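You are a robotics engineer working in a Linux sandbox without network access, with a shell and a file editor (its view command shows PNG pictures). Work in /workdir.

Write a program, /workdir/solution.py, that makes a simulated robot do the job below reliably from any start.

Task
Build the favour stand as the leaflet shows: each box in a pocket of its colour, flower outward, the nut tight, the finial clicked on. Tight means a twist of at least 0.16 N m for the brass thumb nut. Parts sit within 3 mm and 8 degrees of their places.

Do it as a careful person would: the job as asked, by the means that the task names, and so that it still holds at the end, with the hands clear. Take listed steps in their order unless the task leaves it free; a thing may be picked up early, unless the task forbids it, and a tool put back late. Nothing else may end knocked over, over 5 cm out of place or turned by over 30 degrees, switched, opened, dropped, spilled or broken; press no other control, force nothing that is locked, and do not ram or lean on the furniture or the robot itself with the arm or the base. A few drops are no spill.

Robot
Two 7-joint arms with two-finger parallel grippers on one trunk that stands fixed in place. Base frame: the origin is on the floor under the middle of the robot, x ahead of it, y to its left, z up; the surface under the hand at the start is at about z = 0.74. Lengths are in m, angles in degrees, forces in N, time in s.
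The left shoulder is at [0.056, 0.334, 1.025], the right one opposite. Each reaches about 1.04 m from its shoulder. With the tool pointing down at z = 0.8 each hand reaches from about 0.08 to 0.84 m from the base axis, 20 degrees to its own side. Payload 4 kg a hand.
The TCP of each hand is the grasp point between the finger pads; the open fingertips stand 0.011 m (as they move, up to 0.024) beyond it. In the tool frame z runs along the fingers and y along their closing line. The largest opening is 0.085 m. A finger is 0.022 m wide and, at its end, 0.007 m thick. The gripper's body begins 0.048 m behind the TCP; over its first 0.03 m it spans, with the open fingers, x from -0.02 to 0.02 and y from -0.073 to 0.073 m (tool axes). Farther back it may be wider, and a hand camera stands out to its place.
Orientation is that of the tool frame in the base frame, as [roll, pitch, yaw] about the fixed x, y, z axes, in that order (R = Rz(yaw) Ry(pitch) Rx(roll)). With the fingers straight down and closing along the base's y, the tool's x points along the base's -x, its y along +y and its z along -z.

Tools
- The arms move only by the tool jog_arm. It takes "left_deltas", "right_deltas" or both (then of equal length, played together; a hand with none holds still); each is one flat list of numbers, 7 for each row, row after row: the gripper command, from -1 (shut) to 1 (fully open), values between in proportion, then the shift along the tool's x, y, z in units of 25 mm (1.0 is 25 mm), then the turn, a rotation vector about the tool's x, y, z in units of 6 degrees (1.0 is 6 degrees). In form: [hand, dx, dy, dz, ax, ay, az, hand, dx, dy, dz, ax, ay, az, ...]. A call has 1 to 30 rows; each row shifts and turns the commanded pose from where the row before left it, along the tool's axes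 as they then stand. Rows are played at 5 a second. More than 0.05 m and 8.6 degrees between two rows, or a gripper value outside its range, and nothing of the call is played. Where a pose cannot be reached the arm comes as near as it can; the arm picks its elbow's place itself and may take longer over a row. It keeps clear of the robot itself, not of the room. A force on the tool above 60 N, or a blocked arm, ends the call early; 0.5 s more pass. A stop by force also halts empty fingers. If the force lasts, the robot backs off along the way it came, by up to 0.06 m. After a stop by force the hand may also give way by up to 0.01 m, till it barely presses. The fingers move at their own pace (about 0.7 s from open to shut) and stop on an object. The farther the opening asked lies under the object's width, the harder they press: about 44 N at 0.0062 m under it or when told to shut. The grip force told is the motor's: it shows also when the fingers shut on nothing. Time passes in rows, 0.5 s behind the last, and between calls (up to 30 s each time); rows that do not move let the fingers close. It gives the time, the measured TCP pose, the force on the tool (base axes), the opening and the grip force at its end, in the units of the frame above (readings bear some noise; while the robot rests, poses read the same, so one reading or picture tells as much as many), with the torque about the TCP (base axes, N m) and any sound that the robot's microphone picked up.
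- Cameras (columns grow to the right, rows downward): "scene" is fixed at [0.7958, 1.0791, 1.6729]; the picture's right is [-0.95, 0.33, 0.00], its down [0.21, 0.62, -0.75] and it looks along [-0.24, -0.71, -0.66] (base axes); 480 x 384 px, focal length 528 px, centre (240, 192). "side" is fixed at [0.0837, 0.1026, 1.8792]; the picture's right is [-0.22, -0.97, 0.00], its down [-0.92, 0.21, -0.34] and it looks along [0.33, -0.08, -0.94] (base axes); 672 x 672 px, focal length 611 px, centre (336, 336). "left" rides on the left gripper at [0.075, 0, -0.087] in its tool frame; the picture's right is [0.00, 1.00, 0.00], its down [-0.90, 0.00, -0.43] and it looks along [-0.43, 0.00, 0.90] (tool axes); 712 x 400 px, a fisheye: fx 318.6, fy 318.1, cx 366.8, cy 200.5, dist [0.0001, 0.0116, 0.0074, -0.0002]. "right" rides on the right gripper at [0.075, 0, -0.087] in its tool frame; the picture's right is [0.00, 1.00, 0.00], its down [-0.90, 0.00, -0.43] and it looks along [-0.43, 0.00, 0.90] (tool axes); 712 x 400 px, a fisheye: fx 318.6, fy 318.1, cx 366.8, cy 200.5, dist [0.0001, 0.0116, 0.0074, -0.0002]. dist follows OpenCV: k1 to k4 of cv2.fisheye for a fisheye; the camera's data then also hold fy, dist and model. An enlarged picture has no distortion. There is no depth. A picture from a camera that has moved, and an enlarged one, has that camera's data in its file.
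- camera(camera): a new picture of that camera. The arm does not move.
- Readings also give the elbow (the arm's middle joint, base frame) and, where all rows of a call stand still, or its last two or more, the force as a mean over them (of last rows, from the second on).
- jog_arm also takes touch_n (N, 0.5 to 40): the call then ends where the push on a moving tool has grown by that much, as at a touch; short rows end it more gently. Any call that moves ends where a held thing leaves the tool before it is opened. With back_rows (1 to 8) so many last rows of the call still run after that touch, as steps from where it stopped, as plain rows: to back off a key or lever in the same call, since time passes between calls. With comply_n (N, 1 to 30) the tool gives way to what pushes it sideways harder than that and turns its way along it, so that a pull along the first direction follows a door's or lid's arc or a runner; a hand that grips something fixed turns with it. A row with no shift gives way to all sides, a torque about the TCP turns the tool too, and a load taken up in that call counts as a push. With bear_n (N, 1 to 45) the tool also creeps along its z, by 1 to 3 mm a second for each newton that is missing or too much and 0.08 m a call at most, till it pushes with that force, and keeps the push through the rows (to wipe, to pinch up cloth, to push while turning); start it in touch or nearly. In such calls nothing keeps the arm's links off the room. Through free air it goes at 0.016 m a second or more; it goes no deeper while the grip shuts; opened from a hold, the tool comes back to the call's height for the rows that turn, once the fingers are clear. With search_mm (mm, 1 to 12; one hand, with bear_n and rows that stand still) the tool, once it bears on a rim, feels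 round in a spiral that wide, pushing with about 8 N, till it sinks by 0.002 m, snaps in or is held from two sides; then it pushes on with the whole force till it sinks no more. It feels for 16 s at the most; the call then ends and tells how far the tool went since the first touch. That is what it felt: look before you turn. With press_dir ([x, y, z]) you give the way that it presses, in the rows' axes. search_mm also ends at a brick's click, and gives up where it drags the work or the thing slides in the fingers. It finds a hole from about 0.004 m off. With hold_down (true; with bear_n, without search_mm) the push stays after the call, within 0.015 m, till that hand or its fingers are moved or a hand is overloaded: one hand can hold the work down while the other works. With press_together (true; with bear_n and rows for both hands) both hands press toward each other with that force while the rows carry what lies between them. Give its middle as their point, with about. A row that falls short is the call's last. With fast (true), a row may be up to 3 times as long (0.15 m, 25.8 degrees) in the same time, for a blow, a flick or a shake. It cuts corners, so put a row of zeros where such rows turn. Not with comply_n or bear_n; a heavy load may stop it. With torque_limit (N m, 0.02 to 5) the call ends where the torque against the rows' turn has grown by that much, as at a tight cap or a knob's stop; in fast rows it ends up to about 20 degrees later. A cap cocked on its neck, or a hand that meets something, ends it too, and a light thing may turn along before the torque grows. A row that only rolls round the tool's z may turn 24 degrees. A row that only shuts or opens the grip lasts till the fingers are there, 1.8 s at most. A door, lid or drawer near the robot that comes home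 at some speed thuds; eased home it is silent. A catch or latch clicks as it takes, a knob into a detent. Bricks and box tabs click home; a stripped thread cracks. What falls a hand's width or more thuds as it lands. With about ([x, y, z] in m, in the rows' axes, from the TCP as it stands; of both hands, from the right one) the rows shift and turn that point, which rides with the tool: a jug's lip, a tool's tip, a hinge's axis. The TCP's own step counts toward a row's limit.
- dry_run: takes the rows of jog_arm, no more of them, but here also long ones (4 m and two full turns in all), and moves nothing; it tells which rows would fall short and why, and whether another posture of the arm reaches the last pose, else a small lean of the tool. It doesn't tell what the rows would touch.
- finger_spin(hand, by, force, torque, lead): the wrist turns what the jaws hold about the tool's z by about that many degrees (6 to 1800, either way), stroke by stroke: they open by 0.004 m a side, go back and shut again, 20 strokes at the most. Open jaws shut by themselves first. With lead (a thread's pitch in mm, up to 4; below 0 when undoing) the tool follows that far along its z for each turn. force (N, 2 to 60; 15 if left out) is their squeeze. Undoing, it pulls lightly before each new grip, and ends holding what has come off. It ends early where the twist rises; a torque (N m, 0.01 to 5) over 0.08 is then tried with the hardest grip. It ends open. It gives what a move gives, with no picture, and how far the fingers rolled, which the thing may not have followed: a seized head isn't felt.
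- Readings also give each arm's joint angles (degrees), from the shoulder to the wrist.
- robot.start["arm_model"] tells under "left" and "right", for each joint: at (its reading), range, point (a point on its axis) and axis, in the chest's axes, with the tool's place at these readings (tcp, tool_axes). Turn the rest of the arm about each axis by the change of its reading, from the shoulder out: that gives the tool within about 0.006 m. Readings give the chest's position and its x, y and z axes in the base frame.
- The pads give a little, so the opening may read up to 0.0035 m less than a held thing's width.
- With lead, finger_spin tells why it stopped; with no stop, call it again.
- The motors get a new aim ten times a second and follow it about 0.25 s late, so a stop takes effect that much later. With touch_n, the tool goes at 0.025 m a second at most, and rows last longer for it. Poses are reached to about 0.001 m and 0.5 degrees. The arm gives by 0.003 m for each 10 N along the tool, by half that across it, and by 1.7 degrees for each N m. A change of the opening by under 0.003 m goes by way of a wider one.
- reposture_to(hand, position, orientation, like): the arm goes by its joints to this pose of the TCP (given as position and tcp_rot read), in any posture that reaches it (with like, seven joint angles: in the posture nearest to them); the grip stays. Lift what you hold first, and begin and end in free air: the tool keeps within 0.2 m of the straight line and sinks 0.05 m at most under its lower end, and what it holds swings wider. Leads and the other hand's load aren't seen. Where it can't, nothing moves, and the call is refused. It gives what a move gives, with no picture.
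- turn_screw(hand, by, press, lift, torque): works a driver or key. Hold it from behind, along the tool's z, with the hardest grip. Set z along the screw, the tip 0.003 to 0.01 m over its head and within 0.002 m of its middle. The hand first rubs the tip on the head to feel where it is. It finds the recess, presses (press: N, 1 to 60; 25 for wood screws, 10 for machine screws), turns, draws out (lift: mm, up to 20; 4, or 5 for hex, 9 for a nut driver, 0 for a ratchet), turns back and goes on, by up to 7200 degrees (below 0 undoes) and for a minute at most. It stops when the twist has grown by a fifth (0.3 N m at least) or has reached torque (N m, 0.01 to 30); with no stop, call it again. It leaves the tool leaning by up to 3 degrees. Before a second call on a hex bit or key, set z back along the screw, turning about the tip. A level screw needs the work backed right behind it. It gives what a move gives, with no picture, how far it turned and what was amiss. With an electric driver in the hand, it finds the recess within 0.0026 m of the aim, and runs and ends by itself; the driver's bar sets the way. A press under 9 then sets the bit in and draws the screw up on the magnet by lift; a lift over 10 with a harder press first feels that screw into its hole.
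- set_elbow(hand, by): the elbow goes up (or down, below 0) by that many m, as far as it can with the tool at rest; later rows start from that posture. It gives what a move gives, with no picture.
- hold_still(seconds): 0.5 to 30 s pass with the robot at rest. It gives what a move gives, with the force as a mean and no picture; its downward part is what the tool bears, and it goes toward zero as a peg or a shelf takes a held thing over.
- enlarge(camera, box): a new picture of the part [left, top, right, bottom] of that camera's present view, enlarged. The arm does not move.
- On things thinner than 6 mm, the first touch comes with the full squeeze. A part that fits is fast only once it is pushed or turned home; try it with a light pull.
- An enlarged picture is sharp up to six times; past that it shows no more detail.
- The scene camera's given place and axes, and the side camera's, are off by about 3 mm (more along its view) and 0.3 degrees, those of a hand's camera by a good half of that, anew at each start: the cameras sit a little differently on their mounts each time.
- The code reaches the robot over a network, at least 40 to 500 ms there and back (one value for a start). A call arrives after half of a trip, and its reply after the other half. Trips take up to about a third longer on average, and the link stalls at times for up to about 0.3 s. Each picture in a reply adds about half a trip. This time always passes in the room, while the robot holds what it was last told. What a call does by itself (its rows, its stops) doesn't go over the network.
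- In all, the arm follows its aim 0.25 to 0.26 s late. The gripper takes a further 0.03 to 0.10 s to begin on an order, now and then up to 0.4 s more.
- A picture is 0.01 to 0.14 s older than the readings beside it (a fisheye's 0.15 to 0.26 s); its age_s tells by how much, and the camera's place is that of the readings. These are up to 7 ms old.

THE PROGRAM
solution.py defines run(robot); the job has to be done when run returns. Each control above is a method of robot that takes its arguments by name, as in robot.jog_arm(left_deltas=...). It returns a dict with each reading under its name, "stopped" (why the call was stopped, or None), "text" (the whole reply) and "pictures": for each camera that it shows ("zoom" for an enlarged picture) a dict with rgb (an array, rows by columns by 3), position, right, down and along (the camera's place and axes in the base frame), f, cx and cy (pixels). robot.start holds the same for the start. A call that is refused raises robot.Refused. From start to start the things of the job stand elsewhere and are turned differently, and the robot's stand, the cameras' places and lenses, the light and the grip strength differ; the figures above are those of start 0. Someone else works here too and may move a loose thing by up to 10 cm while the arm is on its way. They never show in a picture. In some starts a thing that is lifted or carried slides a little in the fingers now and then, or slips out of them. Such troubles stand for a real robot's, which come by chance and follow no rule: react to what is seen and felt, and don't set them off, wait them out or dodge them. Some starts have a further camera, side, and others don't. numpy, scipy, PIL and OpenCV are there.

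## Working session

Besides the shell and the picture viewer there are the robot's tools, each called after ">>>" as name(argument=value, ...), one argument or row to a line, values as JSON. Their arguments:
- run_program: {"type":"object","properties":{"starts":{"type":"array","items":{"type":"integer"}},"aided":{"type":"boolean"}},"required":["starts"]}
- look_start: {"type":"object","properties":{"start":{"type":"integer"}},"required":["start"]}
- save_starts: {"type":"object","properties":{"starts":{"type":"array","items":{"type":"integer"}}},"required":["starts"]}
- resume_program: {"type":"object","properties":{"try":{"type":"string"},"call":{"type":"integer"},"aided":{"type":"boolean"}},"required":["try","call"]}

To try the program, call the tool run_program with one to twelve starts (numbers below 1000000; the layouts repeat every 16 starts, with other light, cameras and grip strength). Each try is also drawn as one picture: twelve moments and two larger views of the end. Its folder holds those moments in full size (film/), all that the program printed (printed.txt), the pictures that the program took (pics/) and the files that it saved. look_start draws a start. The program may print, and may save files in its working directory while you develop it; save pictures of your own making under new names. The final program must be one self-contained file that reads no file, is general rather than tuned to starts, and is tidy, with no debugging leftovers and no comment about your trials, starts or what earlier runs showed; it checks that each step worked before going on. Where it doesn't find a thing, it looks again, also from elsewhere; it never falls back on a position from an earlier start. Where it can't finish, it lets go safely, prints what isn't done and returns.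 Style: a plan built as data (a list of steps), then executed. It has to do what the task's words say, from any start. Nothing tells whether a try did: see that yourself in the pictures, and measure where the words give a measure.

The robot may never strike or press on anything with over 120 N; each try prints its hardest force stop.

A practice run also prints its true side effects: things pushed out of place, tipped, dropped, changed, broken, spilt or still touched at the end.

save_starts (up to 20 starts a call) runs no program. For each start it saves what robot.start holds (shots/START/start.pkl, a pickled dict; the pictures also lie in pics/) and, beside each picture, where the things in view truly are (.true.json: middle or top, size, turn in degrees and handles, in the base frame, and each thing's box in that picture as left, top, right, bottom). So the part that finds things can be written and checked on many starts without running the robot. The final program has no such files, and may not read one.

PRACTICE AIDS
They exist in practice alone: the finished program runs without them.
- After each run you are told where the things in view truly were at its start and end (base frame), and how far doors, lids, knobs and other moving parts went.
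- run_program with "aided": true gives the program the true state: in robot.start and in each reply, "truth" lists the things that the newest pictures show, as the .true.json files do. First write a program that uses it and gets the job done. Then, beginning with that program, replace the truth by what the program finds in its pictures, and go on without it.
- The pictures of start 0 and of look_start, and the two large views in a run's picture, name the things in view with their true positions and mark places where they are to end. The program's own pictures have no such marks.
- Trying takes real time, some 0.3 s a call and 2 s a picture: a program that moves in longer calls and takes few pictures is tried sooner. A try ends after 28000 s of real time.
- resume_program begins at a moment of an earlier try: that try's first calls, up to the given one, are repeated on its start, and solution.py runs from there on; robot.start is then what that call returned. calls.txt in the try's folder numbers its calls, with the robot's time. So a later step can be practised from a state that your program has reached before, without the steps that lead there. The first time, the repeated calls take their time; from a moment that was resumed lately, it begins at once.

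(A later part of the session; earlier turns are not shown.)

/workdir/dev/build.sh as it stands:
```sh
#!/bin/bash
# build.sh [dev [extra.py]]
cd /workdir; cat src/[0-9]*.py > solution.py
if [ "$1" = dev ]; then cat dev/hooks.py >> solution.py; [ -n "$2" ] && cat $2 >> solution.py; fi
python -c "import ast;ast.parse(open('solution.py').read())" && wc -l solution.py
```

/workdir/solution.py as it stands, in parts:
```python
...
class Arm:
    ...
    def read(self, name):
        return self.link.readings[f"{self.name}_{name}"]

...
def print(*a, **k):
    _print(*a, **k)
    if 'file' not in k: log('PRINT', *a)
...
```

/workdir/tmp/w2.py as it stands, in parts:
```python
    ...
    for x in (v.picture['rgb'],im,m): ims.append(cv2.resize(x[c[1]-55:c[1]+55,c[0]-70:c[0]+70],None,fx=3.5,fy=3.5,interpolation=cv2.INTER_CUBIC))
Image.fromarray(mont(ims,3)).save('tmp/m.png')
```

```bash
cd /workdir && sed -n 371,720p src/60_job.py
```

```text
        is_enough tells whether there would be room without the things that it is given.
        """
        def distance(thing):
            return min(solid.distance(place) for solid in thing.solids)

        near = sorted((thing for thing in self.loose() if thing is not but and distance(thing) < 0.15), key=distance)
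        groups = itertools.chain(([thing] for thing in near), (near[:count] for count in range(2, len(near) + 1)))
        for thing in itertools.chain.from_iterable(group for group in groups if is_enough(*group)):
            if relay := self.plan_relay(thing, self.any_picks(thing)):
                return relay
        return None

    def choose(self, seating):
        """The next pick for a seating, with either its seat or a place on the board."""
        kind, things, seats = seating.kind, self.loose(seating.kind), self.free_seats(seating)
        if not things:
            raise Surprise(f"no {kind.name} was found")
        picks = {thing: self.picks(thing, kind.grasps) for thing in things}
        astray = [thing for thing in things if is_astray(thing, self.built(BASE)[0])]
        direct, wanted = [], {}
        for seat in seats:
            endings = self.endings(seating, seat, *astray)
            wanted.update(endings)
            options = [(pick.cost + endings[pick.arm, id(pick.grasp)], pick, seat)
                       for thing in astray or things for pick in picks[thing]
                       if (pick.arm, id(pick.grasp)) in endings]
            if options:
                direct.append(min(options, key=itemgetter(0)))
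        if direct:  # the hardest seat first, while there is still a choice of parts
            _, pick, seat = max(direct, key=itemgetter(0))
            return pick, seat, True
        things.sort(key=lambda thing: min([pick.cost for pick in picks[thing]] + [np.inf]))
        if wanted:
            takers = [(arm, grasp) for arm in self.arms for grasp in kind.grasps if (arm, id(grasp)) in wanted]
            takers.sort(key=lambda taker: taker[1].cost + wanted[taker[0], id(taker[1])])
            relays = itertools.chain(
                (self.plan_relay(thing, picks[thing], takers[:4]) for thing in things),
                map(self.rough_relay, things),
                (self.make_room(thing.middle, partial(self.any_picks, thing), but=thing) for thing in things))
        else:
            relays = (self.make_room(seat[:3, 3], partial(self.endings, seating, seat, *astray)) for seat in seats)
        for relay in filter(None, relays):
            return (*relay, False)
        raise Surprise(f"no way was found to bring the {kind.name} to its place")

    # -- handling

    def examine(self, pick):
        """Looks at a part from close by; gives False if that calls for another plan."""
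        arm, thing, kind = pick.arm, pick.thing, pick.thing.kind
        self.travel(arm, pick.reach)
        arm.grip(pick.opening)
        view, others = arm.look(), self.others(thing)
        self.check_neighbours(thing, view)
        if not isinstance(kind, (Box, Plate)):
            view = arm.look(thing.middle, kind.radius + 0.015)
        views = [view if is_astray(thing, self.built(BASE)[0]) else veiled(view, backdrops(kind, others))]
        believed = Thing(kind, thing.pose @ pick.symmetry)
        seen, agreed = refit(believed, views, others, (0.004, 0.004, 0.001), (3, 3, 8))
        if agreed < 0.6:  # the wide search may have caught on what lies behind it
            seen, agreed = max((seen, agreed), refit(believed, views, others, [0.0015] * 3, (1.5, 1.5, 8), FINE),
                               key=itemgetter(1))
        if agreed < 0.6:
            self.doubt(thing, firmly=agreed < 0.4)
        seen = settle(seen, agreed, views, others, self.board)[0]
        same = not isinstance(kind, Box) or face_flower(seen, [view], others)
        thing.pose, tool = seen.pose, seen.pose @ pick.grasp.pose
        return same and reach(arm, [tool @ BACK_OFF, tool], pick.opening, self.obstacles(arm, thing))

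    def pick_up(self, pick):
        arm, thing, kind = pick.arm, pick.thing, pick.thing.kind
        tool = thing.pose @ pick.grasp.pose
        arm.glide(tool @ shift(z=-0.04))
        if arm.glide(tool, touch_n=5)["stopped"]:
            arm.glide(arm.pose @ BACK_OFF)
            raise Surprise(f"the fingers met something beside the {kind.name}")
        arm.grip(pick.grasp.width - kind.squeeze)
        if not arm.gripping or abs(arm.width - pick.grasp.width) > 0.004:
            arm.grip(pick.opening)
            arm.glide(arm.pose @ BACK_OFF)
            raise Surprise(f"the fingers did not close on the {kind.name} as expected")
        # The pads have centred the part between them.
        error = inv(tool) @ arm.pose
        arm.load, arm.hold = thing, shift(-error[0, 3], 0, -error[2, 3]) @ inv(pick.grasp.pose)
        base = self.built(BASE)[0].pose
        outward, rise = (thing.middle - base[:3, 3]) * [1, 1, 0], 0.06
        if norm(outward) < 0.015:  # it is on the rod
            rise = max(rise, base[2, 3] + STUD_TOP + 0.02 - thing.pose[2, 3])
        elif norm(outward) < kind.radius + 0.02:  # it could catch on what is on the rod
            arm.glide(frame(0.004 * unit(outward) + [0, 0, 0.002]) @ arm.pose)
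        arm.glide(shift(z=rise) @ arm.pose)

    def let_go(self, arm):
        arm.load = None
        arm.grip(arm.width + 0.011)
        arm.glide(arm.pose @ BACK_OFF)

    def set_aside(self, arm, target=None):
        """Sets the load down on the board."""
        thing = arm.load
        place = target is not None and plan_lay(arm, arm.hold, arm.width, target, self.obstacles(arm))
        if not place:
            grasp = Grasp(inv(arm.hold), arm.width, 0)
            relay = self.plan_relay(thing, [Pick(0, arm, thing, np.eye(4), grasp, None, None)])
            place = relay and plan_lay(arm, arm.hold, arm.width, relay[1], self.obstacles(arm))
        if place:
            self.travel(arm, place.reach)
            self.check_load(arm)
        else:
            self.park(arm)
        in_place = place and norm(rotation_between(thing.pose, place.target)) < 25
        self.set_down(arm, shift(z=-0.012) @ place.target @ inv(arm.hold) if in_place else None)

    def set_down(self, arm, goal=None):
        """Lowers the load till it touches, straight down unless there is a goal, and lets go."""
        if goal is None:
            goal = shift(z=TABLE_TOP - 0.003 - apply(arm.pose, arm.skin)[:, 2].min()) @ arm.aim
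        arm.glide(goal, slow=0.018, touch_n=3)
        self.let_go(arm)

    def seat_load(self, arm, seating, seat):
        """Brings the load to a seat and lowers it home; gives False if it would not go."""
        kind, thing, parent = seating.kind, arm.load, self.built(seating.parent)[0]
        place = plan_place(arm, arm.hold, arm.width, [seat @ yaw for yaw in kind.turns],
                           seating.rise, self.obstacles(arm))
        if not place:
            return False
        on_parent, lookout = inv(parent.pose) @ place.target, self.lookout(arm, place.reach)
        self.travel(arm, lookout)
        for attempt in range(3):
            self.follow_stand([arm.look()], seating.parent)
            target = parent.pose @ on_parent
            if not (self.check_load(arm) and norm(rotation_between(thing.pose, target)) < 30
                    and plan_place(arm, arm.hold, arm.width, [target], seating.rise, self.obstacles(arm))):
                return False
            above = shift(z=seating.rise) @ target @ inv(arm.hold)
            arm.glide(above)
            if self.lower(arm, seating, target, insist=attempt > 0):
                return True
            arm.glide(shift(z=(above - arm.pose)[2, 3]) @ arm.pose)
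            arm.glide(lookout.pose)
        return False

    def lower(self, arm, seating, target, insist):
        """Lowers the load, feeling for the way in if it stops short of its seat."""
        def height():
            return arm.load.pose[2, 3] - target[2, 3]

        def is_stopped_above(level, slow):
            return arm.glide(shift(z=level) @ target @ inv(arm.hold), slow=slow, touch_n=4)["stopped"]

        if seating.mouth > 0.015 and is_stopped_above(seating.mouth - 0.006, 0.012):
            arm.feel_in(6)
            if height() > seating.mouth - 0.003 or norm((arm.load.pose - target)[:2, 3]) > 0.007:
                return False
            target = shift(*(arm.load.pose - target)[:2, 3]) @ target
        if seating.kind is FINIAL:
            clicks = self.link.clicks
            is_stopped_above(-0.003, 0.016)
            if self.link.clicks == clicks:
                arm.feel_in(12)
            return self.link.clicks > clicks or self.resists_pull(arm)
        while True:  # a part that rubs on the rod goes on from where the hand has given way
            before = height()
            is_stopped_above(-0.004, 0.014)
            if height() < seating.slack or before - height() < 0.002:
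                break
            target = shift(*(arm.load.pose - target)[:2, 3]) @ target
        if insist and seating.slack <= height() < seating.mouth:
            arm.feel_in(5)
        return height() < seating.slack

    def resists_pull(self, arm):
        step = [*(0.0003 * arm.pose[2, :3]), 0, 0, 0]
        return bool(arm.jog([step] * 20, touch_n=2.5)["stopped"]) and arm.read("contact_force")[2] < -1

    def confirm(self, arm, thing, seating):
        """Looks whether a part that has been let go sits in its seat."""
        kind = thing.kind
        seat = min(self.free_seats(seating), key=lambda seat: misfit(thing, seat)[0])
        view = arm.look() if isinstance(kind, (Box, Plate)) else arm.look(thing.middle, kind.radius + 0.015)
        guess = Thing(kind, shift(*(seat - thing.pose)[:3, 3]) @ thing.pose, built=True)
        play = ((0.002, 0.002, 0.001), (3, 3, 4)) if isinstance(kind, Box) else ((0.0007, 0.0007, 0.001), (1, 1, 4))
        seen, agreed = refit(guess, [view], self.others(thing), *play, COARSE[1:])
        if agreed > 0.5 and is_seated(seen, seat):
            thing.pose, thing.built = seen.pose, True
        elif kind is FINIAL:  # it has been heard or felt to hold
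            thing.built = True
        else:
            raise Surprise(f"the {kind.name} does not sit in its place")

    # -- the steps

    def adopt(self, things, seating, leeway):
        """Counts those of the things as built that lie in a seat as they are; a finial needs its click."""
        for thing in things:
            if thing.kind is seating.kind and thing.kind is not FINIAL:
                thing.built = any(is_seated(thing, seat, leeway) for seat in self.free_seats(seating))
        return any(thing.built for thing in things)

    def put(self, seating):
        """Fills all seats of a seating."""
        for arm in self.arms:
            if arm.load:
                self.set_aside(arm)
        self.adopt(self.loose(), seating, leeway=0.5)
        for _ in range(6 * len(seating.seats)):
            if not self.free_seats(seating):
                return
            pick, target, is_seat = self.choose(seating)
            self.attempts[pick.arm, id(pick.grasp)] += 1
            if not self.examine(pick) or self.adopt([pick.thing], seating, leeway=0.8):
                continue
            self.pick_up(pick)
            if not is_seat:
                self.set_aside(pick.arm, target)
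            elif self.seat_load(pick.arm, seating, target):
                self.let_go(pick.arm)
                self.confirm(pick.arm, pick.thing, seating)
                pick.arm.shunned.clear()
                self.attempts.clear()
            else:
                raise Surprise(f"the {seating.kind.name} did not go in")
        if self.free_seats(seating):
            raise Surprise(f"the {seating.kind.name} would not go into its place")

    def tighten(self):
        """Spins the nut down with the fingers, then measures its twist."""
        if self.twist >= TIGHT:
            return
        nut, base, grasp = self.built(NUT)[0], self.built(BASE)[0], NUT.grasps[0]
        height = max(nut.middle[2] - NUT.middle[2] - base.pose[2, 3], NUT_HOME)
        targets = [base.pose @ shift(z=height) @ yaw for yaw in NUT.turns]
        places = [(plan_place(arm, inv(grasp.pose), 0.04, targets, 0.04, self.obstacles(arm, nut)), arm)
                  for arm in self.arms]
        place, arm = min((pair for pair in places if pair[0]), default=(None, None),
                         key=lambda pair: pair[0].cost + 5 * pair[1].parked)
        if not place:
            raise Surprise("no hand gets at the nut")
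        on_base = inv(base.pose) @ place.target
        self.travel(arm, place.reach)
        arm.grip(0.045)
        self.follow_stand([arm.look()], TIER)
        unloaded = arm.torque()
        if arm.glide(base.pose @ on_base @ grasp.pose, touch_n=5)["stopped"]:
            raise Surprise("the fingers met something beside the nut")
        for _ in range(7):
            if arm.act("finger_spin", hand=arm.name, by=1800, lead=1, torque=TIGHT)["stopped"]:
                self.twist = arm.try_twist(unloaded + TIGHT) - unloaded
                if self.twist >= TIGHT or arm.width < grasp.width - 0.004:
                    break
        arm.grip(0.045)
        arm.glide(arm.pose @ BACK_OFF)
        home = base.pose @ shift(z=NUT_HOME)
        seen, agreed = refit(Thing(NUT, home), [arm.look(home[:3, 3], 0.035)], self.others(nut),
                             (0.0005, 0.0005, 0.004), (1, 1, 1))
        nut.pose = seen.pose
        if agreed < 0.5 or abs(nut.middle[2] - NUT.middle[2] - home[2, 3]) > 0.0045 or self.twist < TIGHT:
            self.twist = 0.0
            raise Surprise("the nut is not down and tight")
        print(f"The nut holds a twist of {self.twist:.2f} N m.")

    def inspect(self):
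        """Looks over the finished stand from all sides; this leaves the hands parked."""
        views = self.sweep((0, 0))
        self.find_stand(views)
        for seating in SEATINGS:
            seats = [self.built(seating.parent)[0].pose @ seat for seat in seating.seats]
            for box in self.built(seating.kind):
                box.pose, others = min(seats, key=lambda seat: misfit(box, seat)[0]), self.others(box)
                result = fit([box], views, others, frame(box.middle), [0.001] * 3, [1.5] * 3, FINE)
                box.built = (result.count < 20 or result.support > 0.55) and face_flower(box, views, others)
        for thing in self.built(FINIAL):
            thing.built = not self.is_gone(thing, views)
        if self.loose():
            raise Surprise(f"a {self.loose()[0].kind.name} does not sit in its place")

    def recover(self):
        """Takes the hands up and away from the work after a surprise, and sets down what they hold."""
        self.up_to_date = False
        for arm in self.arms:
            if not (arm.parked or arm.load):  # what lay between its fingers may be anywhere now
                self.things = [thing for thing in self.things
                               if thing.built or norm(thing.middle - arm.pose[:3, 3]) > 0.06]
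                arm.grip(min(arm.width + 0.011, OPEN))
                arm.glide(shift(z=np.clip(0.97 - arm.pose[2, 3], 0, 0.04)) @ arm.pose)
            elif arm.load:
                with suppress(Surprise):
                    self.set_aside(arm)

    def give_up(self):
        """Puts down what is held and takes the hands clear, as far as that can be done."""
        self.recover()
        for arm in self.arms:
            with suppress(Surprise):
                if arm.load:
                    self.set_down(arm)
                self.park(arm)


def in_pockets(kind, plate):
    return Seating(kind, plate, [pose for colour, pose in plate.pockets if colour == kind.colour],
                   mouth=0.006, rise=0.065, slack=0.0025)


def on_rod(kind, height, meets):
    return Seating(kind, BASE, [shift(z=height)], mouth=meets - height, rise=STUD_TOP + 0.02 - height,
                   slack=0.003 if kind is NUT else 0.012)


SEATINGS = [in_pockets(BLUE, BASE), in_pockets(MINT, BASE), in_pockets(PINK, TIER)]
Step = namedtuple("Step", "words action arguments", defaults=[()])
PLAN = [
    Step("find the base and the parts", Job.survey),
    Step("four blue boxes in the blue pockets", Job.put, [SEATINGS[0]]),
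    Step("four mint boxes in the mint pockets", Job.put, [SEATINGS[1]]),
    Step("the long pillar on the rod", Job.put, [on_rod(PILLAR, 0.014, SHOULDER)]),
    Step("the upper tier on the rod", Job.put, [on_rod(TIER, 0.089, SHOULDER)]),
    Step("the short collar on the rod", Job.put, [on_rod(COLLAR, 0.115, SHOULDER)]),
    Step("the nut on the stud", Job.put, [on_rod(NUT, 0.1635, STUD_TOP)]),
    Step("the nut tight", Job.tighten),
    Step("four pink boxes in the pink pockets", Job.put, [SEATINGS[2]]),
    Step("the finial clicked on", Job.put, [on_rod(FINIAL, 0.172, STUD_TOP)]),
    Step("a last look, and the hands clear", Job.inspect),
]
PATIENCE = 6  # so many surprises in a row, with nothing gained between them, end the job


def run(robot):
    """Works through the plan. After a surprise it starts over; steps that are done pass at once."""
    job, done, progress, setbacks = Job(robot), set(), 0, 0
    while setbacks < PATIENCE:
        try:
            if setbacks:
                job.recover()
            for step in PLAN:
                done.discard(step.words)
                step.action(job, *step.arguments)
                done.add(step.words)
            print("The favour stand is built.")
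            return
        except Surprise as surprise:
            print(f"Looking again: {surprise}.")
            setbacks = 1 if job.progress > progress else setbacks + 1
            progress = max(progress, job.progress)
    job.give_up()
    print("Not done: " + "; ".join(step.words for step in PLAN if step.words not in done) + ".")
```

```bash
cd /workdir && dev/build.sh && python - <<'E'
import ast,re,collections
src=open('solution.py').read(); t=ast.parse(src)
names=collections.Counter()
for n in ast.walk(t):
    if isinstance(n,ast.Name) and isinstance(n.ctx,ast.Load): names[n.id]+=1
    if isinstance(n,ast.Attribute) and isinstance(n.ctx,ast.Load): names[n.attr]+=1
for n in ast.walk(t):
    if isinstance(n,(ast.FunctionDef,ast.ClassDef)) and not names[n.name] and not n.name.startswith('__'): print('unused def',n.name)
    if isinstance(n,(ast.Import,ast.ImportFrom)):
        for a in n.names:
            if not names[(a.asname or a.name)]: print('unused import',a.name)
    if isinstance(n,ast.Name) and isinstance(n.ctx,ast.Store) and not names[n.id] and n.id!='_': print('unused name',n.id,n.lineno)
    if isinstance(n,ast.Attribute) and isinstance(n.ctx,ast.Store) and not names[n.attr]: print('unused attr',n.attr,n.lineno)
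    if isinstance(n,ast.FunctionDef):
        used={m.id for m in ast.walk(n) if isinstance(m,ast.Name) and isinstance(m.ctx,ast.Load)}
        for a in n.args.args:
            if a.arg not in used and a.arg!='self': print('unused arg',n.name,a.arg)
        for m in ast.walk(n):
            if isinstance(m,ast.Name) and isinstance(m.ctx,ast.Store) and m.id not in used and m.id!='_': print('unused local',n.name,m.id)
L=[len(l) for l in src.splitlines()]
print(collections.Counter(min(l//10*10,130) for l in L if l>=100), max(L))
print([l for l in src.splitlines() if re.search(r'\bopen\(|truth|pickle|imwrite|\bstart [0-9]|trial|debug|TODO',l)])
E
grep -n "print(" solution.py; cp solution.py tmp/final_036.py
```

```text
2093 solution.py
Counter({100: 80, 110: 17}) 117
[]
2007:        print(f"The nut holds a twist of {self.twist:.2f} N m.")
2086:            print("The favour stand is built.")
2089:            print(f"Looking again: {surprise}.")
2093:    print("Not done: " + "; ".join(step.words for step in PLAN if step.words not in done) + ".")
```

>>> run_program(
  starts=[3008,3009,3010,3011,3012,3013,3014,3015],
)

```text
start 3008: the program ran to its end; ended at 921 s after 382 calls; force stops 0; side effects: none; picture: runs/036_start3008/film.png
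truly, at the start (base frame, m): favour stand base middle [0.602, -0.021, 0.838], turned 88.0 degrees; upper tier middle [0.56, -0.28, 0.761], turned -90.0 degrees; long pillar middle [0.766, -0.37, 0.777], turned -177.0 degrees; short collar middle [0.354, -0.361, 0.768], turned -151.0 degrees; small blue favour box middle [0.501, 0.352, 0.771], turned 40.0 degrees; small mint favour box middle [0.327, 0.378, 0.769], turned 69.0 degrees; small blue favour box middle [0.497, 0.456, 0.767], turned 71.0 degrees; small mint favour box middle [0.496, 0.198, 0.771], turned 66.0 degrees; small blue favour box middle [0.346, 0.279, 0.771], turned -34.0 degrees; small mint favour box middle [0.427, 0.458, 0.767], turned -123.0 degrees; small blue favour box middle [0.745, 0.276, 0.763], turned -27.0 degrees; small mint favour box middle [0.622, 0.486, 0.763], turned -7.0 degrees; small pink favour box middle [0.337, 0.143, 0.771], turned 140.0 degrees; small pink favour box middle [0.419, 0.054, 0.771], turned 46.0 degrees; small pink favour box middle [0.312, -0.195, 0.767], turned -80.0 degrees; small pink favour box middle [0.584, -0.531, 0.763], turned -135.0 degrees
truly, at the end (base frame, m): favour stand base middle [0.602, -0.021, 0.838], turned 88.0 degrees; upper tier middle [0.602, -0.021, 0.85], turned -92.0 degrees; long pillar middle [0.602, -0.021, 0.799], turned -139.0 degrees; short collar middle [0.602, -0.021, 0.883], turned 156.0 degrees; small blue favour box middle [0.705, -0.024, 0.785], turned 88.0 degrees; small mint favour box middle [0.532, 0.054, 0.785], turned -138.0 degrees; small blue favour box middle [0.598, -0.125, 0.785], turned -2.0 degrees; small mint favour box middle [0.672, -0.097, 0.785], turned 43.0 degrees; small blue favour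 box middle [0.499, -0.017, 0.785], turned -92.0 degrees; small mint favour box middle [0.678, 0.049, 0.785], turned 133.0 degrees; small blue favour box middle [0.606, 0.082, 0.785], turned 178.0 degrees; small mint favour box middle [0.527, -0.091, 0.785], turned -47.0 degrees; small pink favour box middle [0.605, 0.036, 0.866], turned 178.0 degrees; small pink favour box middle [0.658, -0.022, 0.866], turned 88.0 degrees; small pink favour box middle [0.547, -0.019, 0.866], turned -92.0 degrees; small pink favour box middle [0.6, -0.077, 0.866], turned -2.0 degrees
The nut holds a twist of 0.22 N m.
The favour stand is built.

start 3009: the program ran to its end; ended at 1029 s after 393 calls; force stops 0; side effects: none; picture: runs/036_start3009/film.png
truly, at the start (base frame, m): favour stand base middle [0.415, -0.06, 0.838], turned -90.0 degrees; upper tier middle [0.56, -0.313, 0.761], turned -91.0 degrees; long pillar middle [0.494, -0.587, 0.777], turned 124.0 degrees; short collar middle [0.217, -0.457, 0.764], turned 98.0 degrees; small blue favour box middle [0.628, 0.208, 0.763], turned -88.0 degrees; small mint favour box middle [0.414, 0.192, 0.771], turned -26.0 degrees; small blue favour box middle [0.224, 0.345, 0.769], turned 32.0 degrees; small mint favour box middle [0.412, 0.251, 0.771], turned 10.0 degrees; small blue favour box middle [0.562, 0.284, 0.77], turned 138.0 degrees; small mint favour box middle [0.272, 0.204, 0.771], turned -44.0 degrees; small blue favour box middle [0.359, 0.319, 0.771], turned -159.0 degrees; small mint favour box middle [0.218, 0.087, 0.767], turned 87.0 degrees; small pink favour box middle [0.395, 0.419, 0.763], turned 49.0 degrees; small pink favour box middle [0.224, -0.358, 0.769], turned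 -7.0 degrees; small pink favour box middle [0.219, -0.122, 0.768], turned 121.0 degrees; small pink favour box middle [0.324, -0.282, 0.771], turned 30.0 degrees
truly, at the end (base frame, m): favour stand base middle [0.415, -0.06, 0.838], turned -90.0 degrees; upper tier middle [0.415, -0.06, 0.85], turned 0.0 degrees; long pillar middle [0.415, -0.061, 0.799], turned -148.0 degrees; short collar middle [0.415, -0.06, 0.883], turned 41.0 degrees; small blue favour box middle [0.518, -0.06, 0.785], turned 90.0 degrees; small mint favour box middle [0.488, 0.013, 0.785], turned 135.0 degrees; small blue favour box middle [0.312, -0.059, 0.785], turned -90.0 degrees; small mint favour box middle [0.341, -0.133, 0.785], turned -45.0 degrees; small blue favour box middle [0.415, 0.043, 0.785], turned 180.0 degrees; small mint favour box middle [0.343, 0.013, 0.785], turned -135.0 degrees; small blue favour box middle [0.415, -0.163, 0.785], turned 0.0 degrees; small mint favour box middle [0.489, -0.133, 0.785], turned 45.0 degrees; small pink favour box middle [0.416, -0.005, 0.866], turned 180.0 degrees; small pink favour box middle [0.414, -0.117, 0.866], turned 0.0 degrees; small pink favour box middle [0.359, -0.06, 0.866], turned -90.0 degrees; small pink favour box middle [0.471, -0.061, 0.866], turned 90.0 degrees
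The nut holds a twist of 0.21 N m.
The favour stand is built.

start 3010: the program ran to its end; ended at 1077 s after 403 calls; force stops 0; side effects: none; picture: runs/036_start3010/film.png
truly, at the start (base frame, m): favour stand base middle [0.465, 0.04, 0.838], turned -90.0 degrees; upper tier middle [0.621, -0.242, 0.76], turned 158.0 degrees; long pillar middle [0.337, -0.329, 0.785], turned 166.0 degrees; short collar middle [0.434, -0.38, 0.768], turned -155.0 degrees; small blue favour box middle [0.426, 0.354, 0.771], turned 67.0 degrees; small mint favour box middle [0.409, 0.522, 0.763], turned 160.0 degrees; small blue favour box middle [0.596, 0.522, 0.763], turned 76.0 degrees; small mint favour box middle [0.321, 0.385, 0.771], turned -10.0 degrees; small blue favour box middle [0.563, 0.445, 0.771], turned 49.0 degrees; small mint favour box middle [0.335, 0.479, 0.771], turned -43.0 degrees; small blue favour box middle [0.529, 0.298, 0.771], turned 91.0 degrees; small mint favour box middle [0.264, 0.275, 0.768], turned 130.0 degrees; small pink favour box middle [0.275, -0.01, 0.769], turned 154.0 degrees; small pink favour box middle [0.647, -0.079, 0.763], turned -2.0 degrees; small pink favour box middle [0.497, -0.462, 0.763], turned 146.0 degrees; small pink favour box middle [0.351, -0.169, 0.771], turned -68.0 degrees
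truly, at the end (base frame, m): favour stand base middle [0.465, 0.04, 0.838], turned -90.0 degrees; upper tier middle [0.465, 0.04, 0.85], turned 90.0 degrees; long pillar middle [0.465, 0.041, 0.799], turned 159.0 degrees; short collar middle [0.464, 0.04, 0.883], turned -155.0 degrees; small blue favour box middle [0.568, 0.04, 0.785], turned 90.0 degrees; small mint favour box middle [0.538, -0.032, 0.785], turned 45.0 degrees; small blue favour box middle [0.363, 0.04, 0.785], turned -90.0 degrees; small mint favour box middle [0.393, -0.033, 0.785], turned -45.0 degrees; small blue favour box middle [0.465, -0.063, 0.785], turned 0.0 degrees; small mint favour box middle [0.393, 0.112, 0.785], turned -135.0 degrees; small blue favour box middle [0.465, 0.143, 0.785], turned 180.0 degrees; small mint favour box middle [0.539, 0.113, 0.785], turned 135.0 degrees; small pink favour box middle [0.409, 0.04, 0.866], turned -90.0 degrees; small pink favour box middle [0.465, -0.017, 0.866], turned -1.0 degrees; small pink favour box middle [0.464, 0.096, 0.866], turned 180.0 degrees; small pink favour box middle [0.521, 0.04, 0.866], turned 90.0 degrees
Looking again: a blue box is not where it was.
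The nut holds a twist of 0.22 N m.
The favour stand is built.

start 3011: the program ran to its end; ended at 1154 s after 587 calls; force stops 0; side effects: none; picture: runs/036_start3011/film.png
truly, at the start (base frame, m): favour stand base middle [0.515, -0.06, 0.838], turned -90.0 degrees; upper tier middle [0.56, -0.33, 0.761], turned -90.0 degrees; long pillar middle [0.46, -0.491, 0.785], turned 75.0 degrees; short collar middle [0.728, -0.221, 0.76], turned 37.0 degrees; small blue favour box middle [0.654, 0.283, 0.771], turned 110.0 degrees; small mint favour box middle [0.362, 0.162, 0.771], turned 163.0 degrees; small blue favour box middle [0.515, 0.269, 0.771], turned -154.0 degrees; small mint favour box middle [0.408, 0.24, 0.771], turned -172.0 degrees; small blue favour box middle [0.307, 0.069, 0.763], turned 89.0 degrees; small mint favour box middle [0.638, 0.217, 0.771], turned -20.0 degrees; small blue favour box middle [0.583, 0.288, 0.771], turned 159.0 degrees; small mint favour box middle [0.35, 0.312, 0.771], turned -32.0 degrees; small pink favour box middle [0.347, 0.397, 0.767], turned 180.0 degrees; small pink favour box middle [0.342, -0.18, 0.771], turned -154.0 degrees; small pink favour box middle [0.51, -0.58, 0.763], turned 133.0 degrees; small pink favour box middle [0.438, -0.398, 0.771], turned -97.0 degrees
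truly, at the end (base frame, m): favour stand base middle [0.515, -0.06, 0.838], turned -90.0 degrees; upper tier middle [0.514, -0.06, 0.85], turned -1.0 degrees; long pillar middle [0.515, -0.061, 0.799], turned 138.0 degrees; short collar middle [0.516, -0.06, 0.883], turned 10.0 degrees; small blue favour box middle [0.618, -0.06, 0.785], turned 89.0 degrees; small mint favour box middle [0.587, -0.134, 0.785], turned 45.0 degrees; small blue favour box middle [0.515, 0.043, 0.785], turned 180.0 degrees; small mint favour box middle [0.588, 0.012, 0.785], turned 135.0 degrees; small blue favour box middle [0.514, -0.164, 0.785], turned -1.0 degrees; small mint favour box middle [0.442, -0.133, 0.785], turned -45.0 degrees; small blue favour box middle [0.412, -0.061, 0.785], turned -90.0 degrees; small mint favour box middle [0.442, 0.013, 0.785], turned -135.0 degrees; small pink favour box middle [0.459, -0.06, 0.866], turned -91.0 degrees; small pink favour box middle [0.514, -0.116, 0.866], turned 0.0 degrees; small pink favour box middle [0.515, -0.005, 0.866], turned 180.0 degrees; small pink favour box middle [0.57, -0.06, 0.866], turned 90.0 degrees
Looking again: a blue box is not where it was.
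The nut holds a twist of 0.22 N m.
The favour stand is built.

start 3012: the program ran to its end; ended at 967 s after 424 calls; force stops 0; side effects: none; picture: runs/036_start3012/film.png
truly, at the start (base frame, m): favour stand base middle [0.415, -0.06, 0.838], turned -90.0 degrees; upper tier middle [0.541, -0.306, 0.761], turned 179.0 degrees; long pillar middle [0.582, -0.552, 0.777], turned 155.0 degrees; short collar middle [0.309, -0.267, 0.768], turned 11.0 degrees; small blue favour box middle [0.236, 0.28, 0.771], turned 173.0 degrees; small mint favour box middle [0.541, 0.33, 0.771], turned 37.0 degrees; small blue favour box middle [0.611, 0.04, 0.763], turned 35.0 degrees; small mint favour box middle [0.347, 0.342, 0.771], turned 79.0 degrees; small blue favour box middle [0.544, 0.178, 0.771], turned 84.0 degrees; small mint favour box middle [0.282, 0.396, 0.768], turned 113.0 degrees; small blue favour box middle [0.463, 0.32, 0.771], turned -6.0 degrees; small mint favour box middle [0.236, 0.082, 0.771], turned 39.0 degrees; small pink favour box middle [0.263, 0.169, 0.771], turned -127.0 degrees; small pink favour box middle [0.395, -0.357, 0.771], turned -127.0 degrees; small pink favour box middle [0.223, -0.031, 0.768], turned -76.0 degrees; small pink favour box middle [0.432, -0.587, 0.763], turned 179.0 degrees
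truly, at the end (base frame, m): favour stand base middle [0.415, -0.06, 0.838], turned -90.0 degrees; upper tier middle [0.415, -0.06, 0.85], turned 180.0 degrees; long pillar middle [0.415, -0.06, 0.799], turned -108.0 degrees; short collar middle [0.415, -0.06, 0.883], turned -18.0 degrees; small blue favour box middle [0.312, -0.059, 0.785], turned -90.0 degrees; small mint favour box middle [0.489, -0.133, 0.785], turned 45.0 degrees; small blue favour box middle [0.416, -0.164, 0.785], turned 0.0 degrees; small mint favour box middle [0.343, -0.133, 0.785], turned -45.0 degrees; small blue favour box middle [0.518, -0.059, 0.785], turned 90.0 degrees; small mint favour box middle [0.488, 0.014, 0.785], turned 135.0 degrees; small blue favour box middle [0.416, 0.043, 0.785], turned 180.0 degrees; small mint favour box middle [0.343, 0.013, 0.785], turned -135.0 degrees; small pink favour box middle [0.416, -0.116, 0.866], turned 0.0 degrees; small pink favour box middle [0.416, -0.004, 0.866], turned 179.0 degrees; small pink favour box middle [0.359, -0.06, 0.866], turned -91.0 degrees; small pink favour box middle [0.471, -0.061, 0.866], turned 90.0 degrees
The nut holds a twist of 0.21 N m.
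The favour stand is built.

start 3013: the program ran to its end; ended at 1198 s after 472 calls; force stops 0; side effects: none; picture: runs/036_start3013/film.png
truly, at the start (base frame, m): favour stand base middle [0.65, 0.043, 0.838], turned 15.0 degrees; upper tier middle [0.61, -0.23, 0.761], turned -90.0 degrees; long pillar middle [0.743, -0.313, 0.777], turned -104.0 degrees; short collar middle [0.615, -0.376, 0.768], turned -2.0 degrees; small blue favour box middle [0.68, 0.487, 0.77], turned 42.0 degrees; small mint favour box middle [0.622, 0.273, 0.771], turned -113.0 degrees; small blue favour box middle [0.763, 0.276, 0.763], turned 170.0 degrees; small mint favour box middle [0.371, 0.184, 0.767], turned -89.0 degrees; small blue favour box middle [0.522, 0.495, 0.768], turned 105.0 degrees; small mint favour box middle [0.367, 0.425, 0.767], turned 95.0 degrees; small blue favour box middle [0.611, 0.395, 0.771], turned -113.0 degrees; small mint favour box middle [0.7, 0.373, 0.771], turned -117.0 degrees; small pink favour box middle [0.392, -0.01, 0.771], turned -84.0 degrees; small pink favour box middle [0.497, -0.361, 0.771], turned 64.0 degrees; small pink favour box middle [0.436, -0.145, 0.771], turned 19.0 degrees; small pink favour box middle [0.362, -0.229, 0.767], turned -99.0 degrees
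truly, at the end (base frame, m): favour stand base middle [0.65, 0.043, 0.838], turned 15.0 degrees; upper tier middle [0.65, 0.043, 0.85], turned -75.0 degrees; long pillar middle [0.65, 0.043, 0.799], turned -71.0 degrees; short collar middle [0.65, 0.043, 0.883], turned 109.0 degrees; small blue favour box middle [0.624, 0.142, 0.785], turned -166.0 degrees; small mint favour box middle [0.738, -0.008, 0.785], turned 60.0 degrees; small blue favour box middle [0.551, 0.016, 0.785], turned -75.0 degrees; small mint favour box middle [0.561, 0.095, 0.785], turned -120.0 degrees; small blue favour box middle [0.749, 0.07, 0.785], turned 105.0 degrees; small mint favour box middle [0.701, 0.132, 0.785], turned 150.0 degrees; small blue favour box middle [0.676, -0.056, 0.785], turned 14.0 degrees; small mint favour box middle [0.598, -0.046, 0.785], turned -31.0 degrees; small pink favour box middle [0.635, 0.097, 0.866], turned -166.0 degrees; small pink favour box middle [0.664, -0.011, 0.866], turned 15.0 degrees; small pink favour box middle [0.703, 0.058, 0.866], turned 104.0 degrees; small pink favour box middle [0.596, 0.03, 0.866], turned -75.0 degrees
Looking again: the blue box did not go in.
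The nut holds a twist of 0.23 N m.
Looking again: the pink box did not go in.
The favour stand is built.

start 3014: the program ran to its end; ended at 1100 s after 479 calls; force stops 0; side effects: none; picture: runs/036_start3014/film.png
truly, at the start (base frame, m): favour stand base middle [0.615, 0.04, 0.838], turned -90.0 degrees; upper tier middle [0.691, -0.232, 0.761], turned 70.0 degrees; long pillar middle [0.625, -0.447, 0.756], turned -6.0 degrees; short collar middle [0.512, -0.128, 0.768], turned -167.0 degrees; small blue favour box middle [0.83, 0.231, 0.763], turned -172.0 degrees; small mint favour box middle [0.461, 0.269, 0.771], turned -30.0 degrees; small blue favour box middle [0.446, 0.502, 0.767], turned -75.0 degrees; small mint favour box middle [0.54, 0.451, 0.771], turned -93.0 degrees; small blue favour box middle [0.6, 0.46, 0.771], turned 142.0 degrees; small mint favour box middle [0.765, 0.445, 0.769], turned 168.0 degrees; small blue favour box middle [0.676, 0.358, 0.771], turned -162.0 degrees; small mint favour box middle [0.754, 0.328, 0.771], turned 121.0 degrees; small pink favour box middle [0.423, 0.381, 0.769], turned -129.0 degrees; small pink favour box middle [0.415, -0.291, 0.768], turned -163.0 degrees; small pink favour box middle [0.535, -0.265, 0.771], turned -7.0 degrees; small pink favour box middle [0.414, -0.224, 0.767], turned -84.0 degrees
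truly, at the end (base frame, m): favour stand base middle [0.615, 0.04, 0.838], turned -90.0 degrees; upper tier middle [0.615, 0.041, 0.85], turned 89.0 degrees; long pillar middle [0.614, 0.04, 0.799], turned 87.0 degrees; short collar middle [0.615, 0.041, 0.883], turned -172.0 degrees; small blue favour box middle [0.615, 0.142, 0.785], turned 180.0 degrees; small mint favour box middle [0.541, -0.032, 0.785], turned -45.0 degrees; small blue favour box middle [0.511, 0.04, 0.785], turned -90.0 degrees; small mint favour box middle [0.689, 0.113, 0.785], turned 135.0 degrees; small blue favour box middle [0.717, 0.04, 0.785], turned 90.0 degrees; small mint favour box middle [0.543, 0.113, 0.785], turned -135.0 degrees; small blue favour box middle [0.614, -0.062, 0.785], turned 0.0 degrees; small mint favour box middle [0.687, -0.032, 0.785], turned 45.0 degrees; small pink favour box middle [0.671, 0.04, 0.866], turned 89.0 degrees; small pink favour box middle [0.559, 0.041, 0.866], turned -91.0 degrees; small pink favour box middle [0.616, 0.097, 0.866], turned 179.0 degrees; small pink favour box middle [0.614, -0.014, 0.866], turned 0.0 degrees
Looking again: the fingers did not close on the blue box as expected.
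Looking again: the fingers did not close on the blue box as expected.
The nut holds a twist of 0.22 N m.
The favour stand is built.

start 3015: the program ran to its end; ended at 1181 s after 530 calls; force stops 0; side effects: none; picture: runs/036_start3015/film.png
truly, at the start (base frame, m): favour stand base middle [0.465, -0.06, 0.838], turned -90.0 degrees; upper tier middle [0.51, -0.33, 0.761], turned -90.0 degrees; long pillar middle [0.382, -0.258, 0.785], turned 123.0 degrees; short collar middle [0.633, -0.513, 0.755], turned -120.0 degrees; small blue favour box middle [0.486, 0.429, 0.763], turned 100.0 degrees; small mint favour box middle [0.683, -0.117, 0.763], turned -171.0 degrees; small blue favour box middle [0.456, 0.326, 0.771], turned 86.0 degrees; small mint favour box middle [0.347, 0.428, 0.763], turned 143.0 degrees; small blue favour box middle [0.621, 0.135, 0.768], turned -31.0 degrees; small mint favour box middle [0.546, 0.353, 0.771], turned 55.0 degrees; small blue favour box middle [0.292, -0.089, 0.771], turned 122.0 degrees; small mint favour box middle [0.363, 0.158, 0.771], turned -42.0 degrees; small pink favour box middle [0.557, 0.235, 0.771], turned -44.0 degrees; small pink favour box middle [0.382, -0.583, 0.763], turned 110.0 degrees; small pink favour box middle [0.267, -0.202, 0.768], turned 53.0 degrees; small pink favour box middle [0.394, -0.41, 0.771], turned 94.0 degrees
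truly, at the end (base frame, m): favour stand base middle [0.465, -0.06, 0.838], turned -90.0 degrees; upper tier middle [0.465, -0.06, 0.85], turned -90.0 degrees; long pillar middle [0.466, -0.06, 0.799], turned 120.0 degrees; short collar middle [0.465, -0.06, 0.883], turned -74.0 degrees; small blue favour box middle [0.363, -0.06, 0.785], turned -90.0 degrees; small mint favour box middle [0.539, 0.013, 0.785], turned 135.0 degrees; small blue favour box middle [0.465, -0.162, 0.785], turned 0.0 degrees; small mint favour box middle [0.393, -0.133, 0.785], turned -45.0 degrees; small blue favour box middle [0.465, 0.043, 0.785], turned 180.0 degrees; small mint favour box middle [0.538, -0.132, 0.785], turned 45.0 degrees; small blue favour box middle [0.568, -0.06, 0.785], turned 90.0 degrees; small mint favour box middle [0.392, 0.014, 0.785], turned -135.0 degrees; small pink favour box middle [0.465, -0.115, 0.866], turned 0.0 degrees; small pink favour box middle [0.466, -0.005, 0.866], turned -180.0 degrees; small pink favour box middle [0.408, -0.06, 0.866], turned -91.0 degrees; small pink favour box middle [0.52, -0.061, 0.866], turned 90.0 degrees
Looking again: the blue box has left the fingers.
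Looking again: a blue box is not where it was.
Looking again: the blue box has left the fingers.
Looking again: the long pillar has left the fingers.
The nut holds a twist of 0.39 N m.
The favour stand is built.
```

```bash
cd /workdir && ls runs/036_start3008 runs/036_start3008/film && python -c "
from PIL import Image
print(Image.open('runs/036_start3008/film.png').size)
import glob
for f in sorted(glob.glob('runs/036_start3008/film/*.png'))[-4:]: print(f, Image.open(f).size)" && tail -5 runs/036_start3008/calls.txt | cut -c1-200; ls runs/036_start3008/pics | tail -30
```

```text
runs/036_start3008:
calls.txt
film
film.png
pics
printed.txt
solution.py

runs/036_start3008/film:
00_0s.png
01_26s.png
02_56s.png
03_95s.png
04_136s.png
05_173s.png
06_228s.png
07_290s.png
08_361s.png
09_498s.png
10_744s.png
11_921s.png
(1280, 1000)
runs/036_start3008/film/08_361s.png (640, 400)
runs/036_start3008/film/09_498s.png (640, 400)
runs/036_start3008/film/10_744s.png (640, 400)
runs/036_start3008/film/11_921s.png (640, 400)
375 912.3 s camera
376 917.0 s reposture_to
377 917.2 s camera
378 920.4 s reposture_to
379 920.6 s camera
396_right.json
396_right.png
397_zoom.json
397_zoom.png
402_zoom.json
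402_zoom.png
406_right.json
406_right.png
408_right.json
408_right.png
410_right.json
410_right.png
412_right.json
412_right.png
414_right.json
414_right.png
416_right.json
416_right.png
419_left.json
419_left.png
421_left.json
421_left.png
423_left.json
423_left.png
425_left.json
425_left.png
427_left.json
427_left.png
429_left.json
429_left.png
```

View /workdir/runs/036_start3008/film.png

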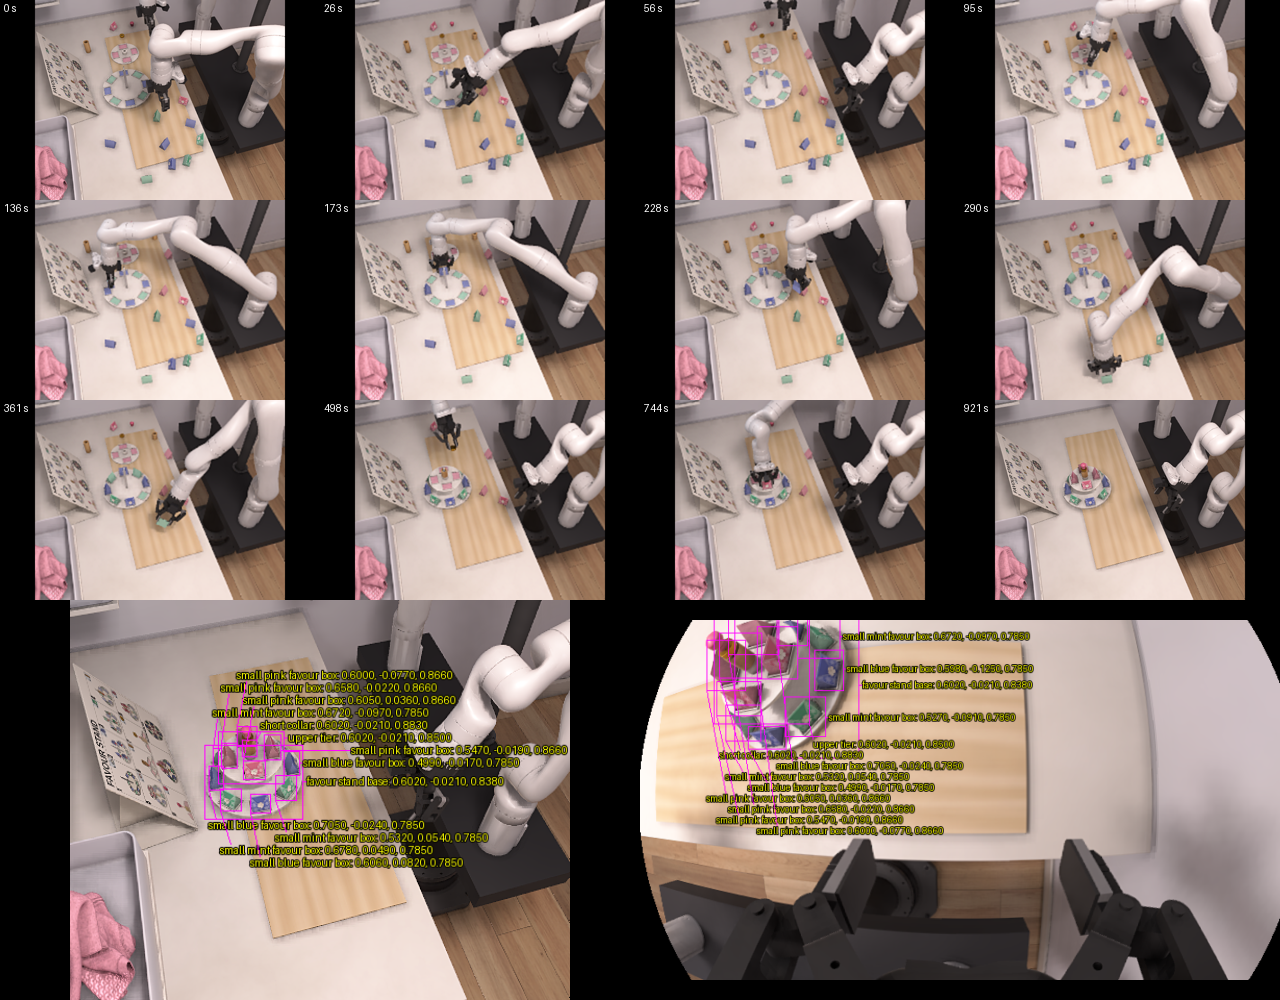

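```bash
cd /workdir && cat runs/036_start3008/pics/402_zoom.json | head -c 900; echo; cat runs/036_start3008/pics/406_right.json | head -c 900; echo; grep -n "finger_spin" runs/036_start3008/calls.txt; sed -n 255,290p runs/036_start3008/calls.txt | cut -c1-150; cat runs/036_start3008/printed.txt | head
```

```text
{"position": [0.644, 0.0402, 1.1029], "right": [0.8471, -0.5314, -0.0078], "down": [-0.4775, -0.7675, 0.4277], "along": [-0.2333, -0.3587, -0.9039], "f": 1967.5, "cx": 388.0, "cy": 426.2, "age_s": 0.239}
{"position": [0.5089, -0.4517, 1.1428], "right": [-0.0003, -1.0, -0.0007], "down": [-0.9377, 0.0001, 0.3475], "along": [-0.3475, 0.0008, -0.9377], "f": 318.6, "cx": 366.8, "cy": 200.5, "fy": 318.1, "dist": [0.0001, 0.0116, 0.0074, -0.0002], "model": "fisheye", "age_s": 0.232}
256:256 583.2 s finger_spin
257:257 655.0 s finger_spin
258:258 705.7 s finger_spin
255 520.2 s jog_arm
256 583.2 s finger_spin
257 655.0 s finger_spin
258 705.7 s finger_spin
259 706.9 s jog_arm
260 707.8 s jog_arm
261 709.0 s hold_still
262 710.2 s hold_still
263 711.5 s hold_still
264 712.4 s jog_arm
265 713.6 s hold_still
266 714.9 s hold_still
267 716.1 s hold_still
268 717.4 s jog_arm
269 719.1 s jog_arm
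270 719.4 s enlarge
271 722.9 s reposture_to
272 725.3 s reposture_to
273 726.5 s jog_arm
274 726.7 s camera
275 728.0 s jog_arm
276 730.5 s jog_arm
277 731.6 s jog_arm
278 733.2 s jog_arm
279 737.3 s reposture_to
280 737.5 s camera
281 737.9 s enlarge
282 739.8 s jog_arm
283 744.4 s jog_arm
284 745.5 s jog_arm
285 747.2 s jog_arm
286 747.5 s camera
287 750.4 s reposture_to
288 752.3 s reposture_to
289 753.4 s jog_arm
290 753.6 s camera
The nut holds a twist of 0.22 N m.
The favour stand is built.
```

```bash
cd /workdir && cat > dev/ends.py <<'E'
"""ends.py RUN... -> tmp/m.png: per run the finial zoom and three views of the finished stand"""
import sys, glob, json, os, numpy as np, cv2
def load(f):
    d=json.load(open(f[:-4]+'.json')); d['im']=cv2.imread(f); return d
def proj(d,P):
    R=np.array([d['right'],d['down'],d['along']]); L=(P-d['position'])@R.T
    if d.get('model')=='fisheye':
        r=np.hypot(L[...,0],L[...,1])+1e-9; th=np.arctan2(r,L[...,2]); s=th*np.polyval([*d['dist'][::-1],1],th**2)/r
    else: s=1/L[...,2]
    return L[...,:2]*s[...,None]*[d['f'],d.get('fy',d['f'])]+[d['cx']-.5,d['cy']-.5]
def crop(d,c,half,n):
    a=c-d['position']; a/=np.linalg.norm(a); r=np.cross(a,[0,0,1]); r/=np.linalg.norm(r); dn=np.cross(a,r)
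    u=np.linspace(-half,half,n); P=c+u[None,:,None]*r+u[:,None,None]*dn
    return cv2.remap(d['im'],proj(d,P).astype(np.float32),None,cv2.INTER_CUBIC)
rows=[]; N=250
for run in sys.argv[1:]:
    fs=sorted(glob.glob(f'runs/{run}/pics/*.png'),key=lambda f:int(os.path.basename(f).split('_')[0]))
    z=load([f for f in fs if 'zoom' in f][-1]); h,w=z['im'].shape[:2]
    ray=np.array(z['along'])+np.array(z['right'])*(w/2-z['cx'])/z['f']+np.array(z['down'])*(h/2-z['cy'])/z['f']
    c=np.array(z['position'])+ray*(0.935-z['position'][2])/ray[2]
    last=[load(f) for f in fs[-12:]]; c[2]=0.83
    good=[d for d in last if d.get('model')=='fisheye' and np.all(abs(proj(d,c)-[356,200])<[230,130])]
    az=lambda d:np.arctan2(*(np.array(d['position'])-c)[1::-1])
    pick=[max(good,key=lambda d:np.cos(az(d)-t)-4*abs(np.linalg.norm(d['position']-c)-0.42)) for t in (-1.3,3.14,1.3)]
    nut=[f for f in fs if 'zoom' in f]
    calls=[l.split() for l in open(f'runs/{run}/calls.txt')]
    spin=max(i for i,l in enumerate(calls) if 'finger_spin' in l)
    k=sum('enlarge' in l for l in calls[:spin])
    tiles=[cv2.resize(cv2.imread(nut[k]),(N,N),interpolation=cv2.INTER_AREA),cv2.resize(z['im'],(N,N),interpolation=cv2.INTER_AREA)]+[crop(d,c,0.145,N) for d in pick]
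    cv2.putText(tiles[0],run[-5:].lstrip('t'),(4,18),0,0.6,(0,255,255),2)
    rows.append(np.hstack(tiles))
cv2.imwrite('tmp/m.png',np.vstack(rows))
E
dev/py dev/ends.py 036_start3008 036_start3009 036_start3010 036_start3011 && cp tmp/m.png tmp/m1.png && dev/py dev/ends.py 036_start3012 036_start3013 036_start3014 036_start3015 && cp tmp/m.png tmp/m2.png
```

```text
(no output)
```

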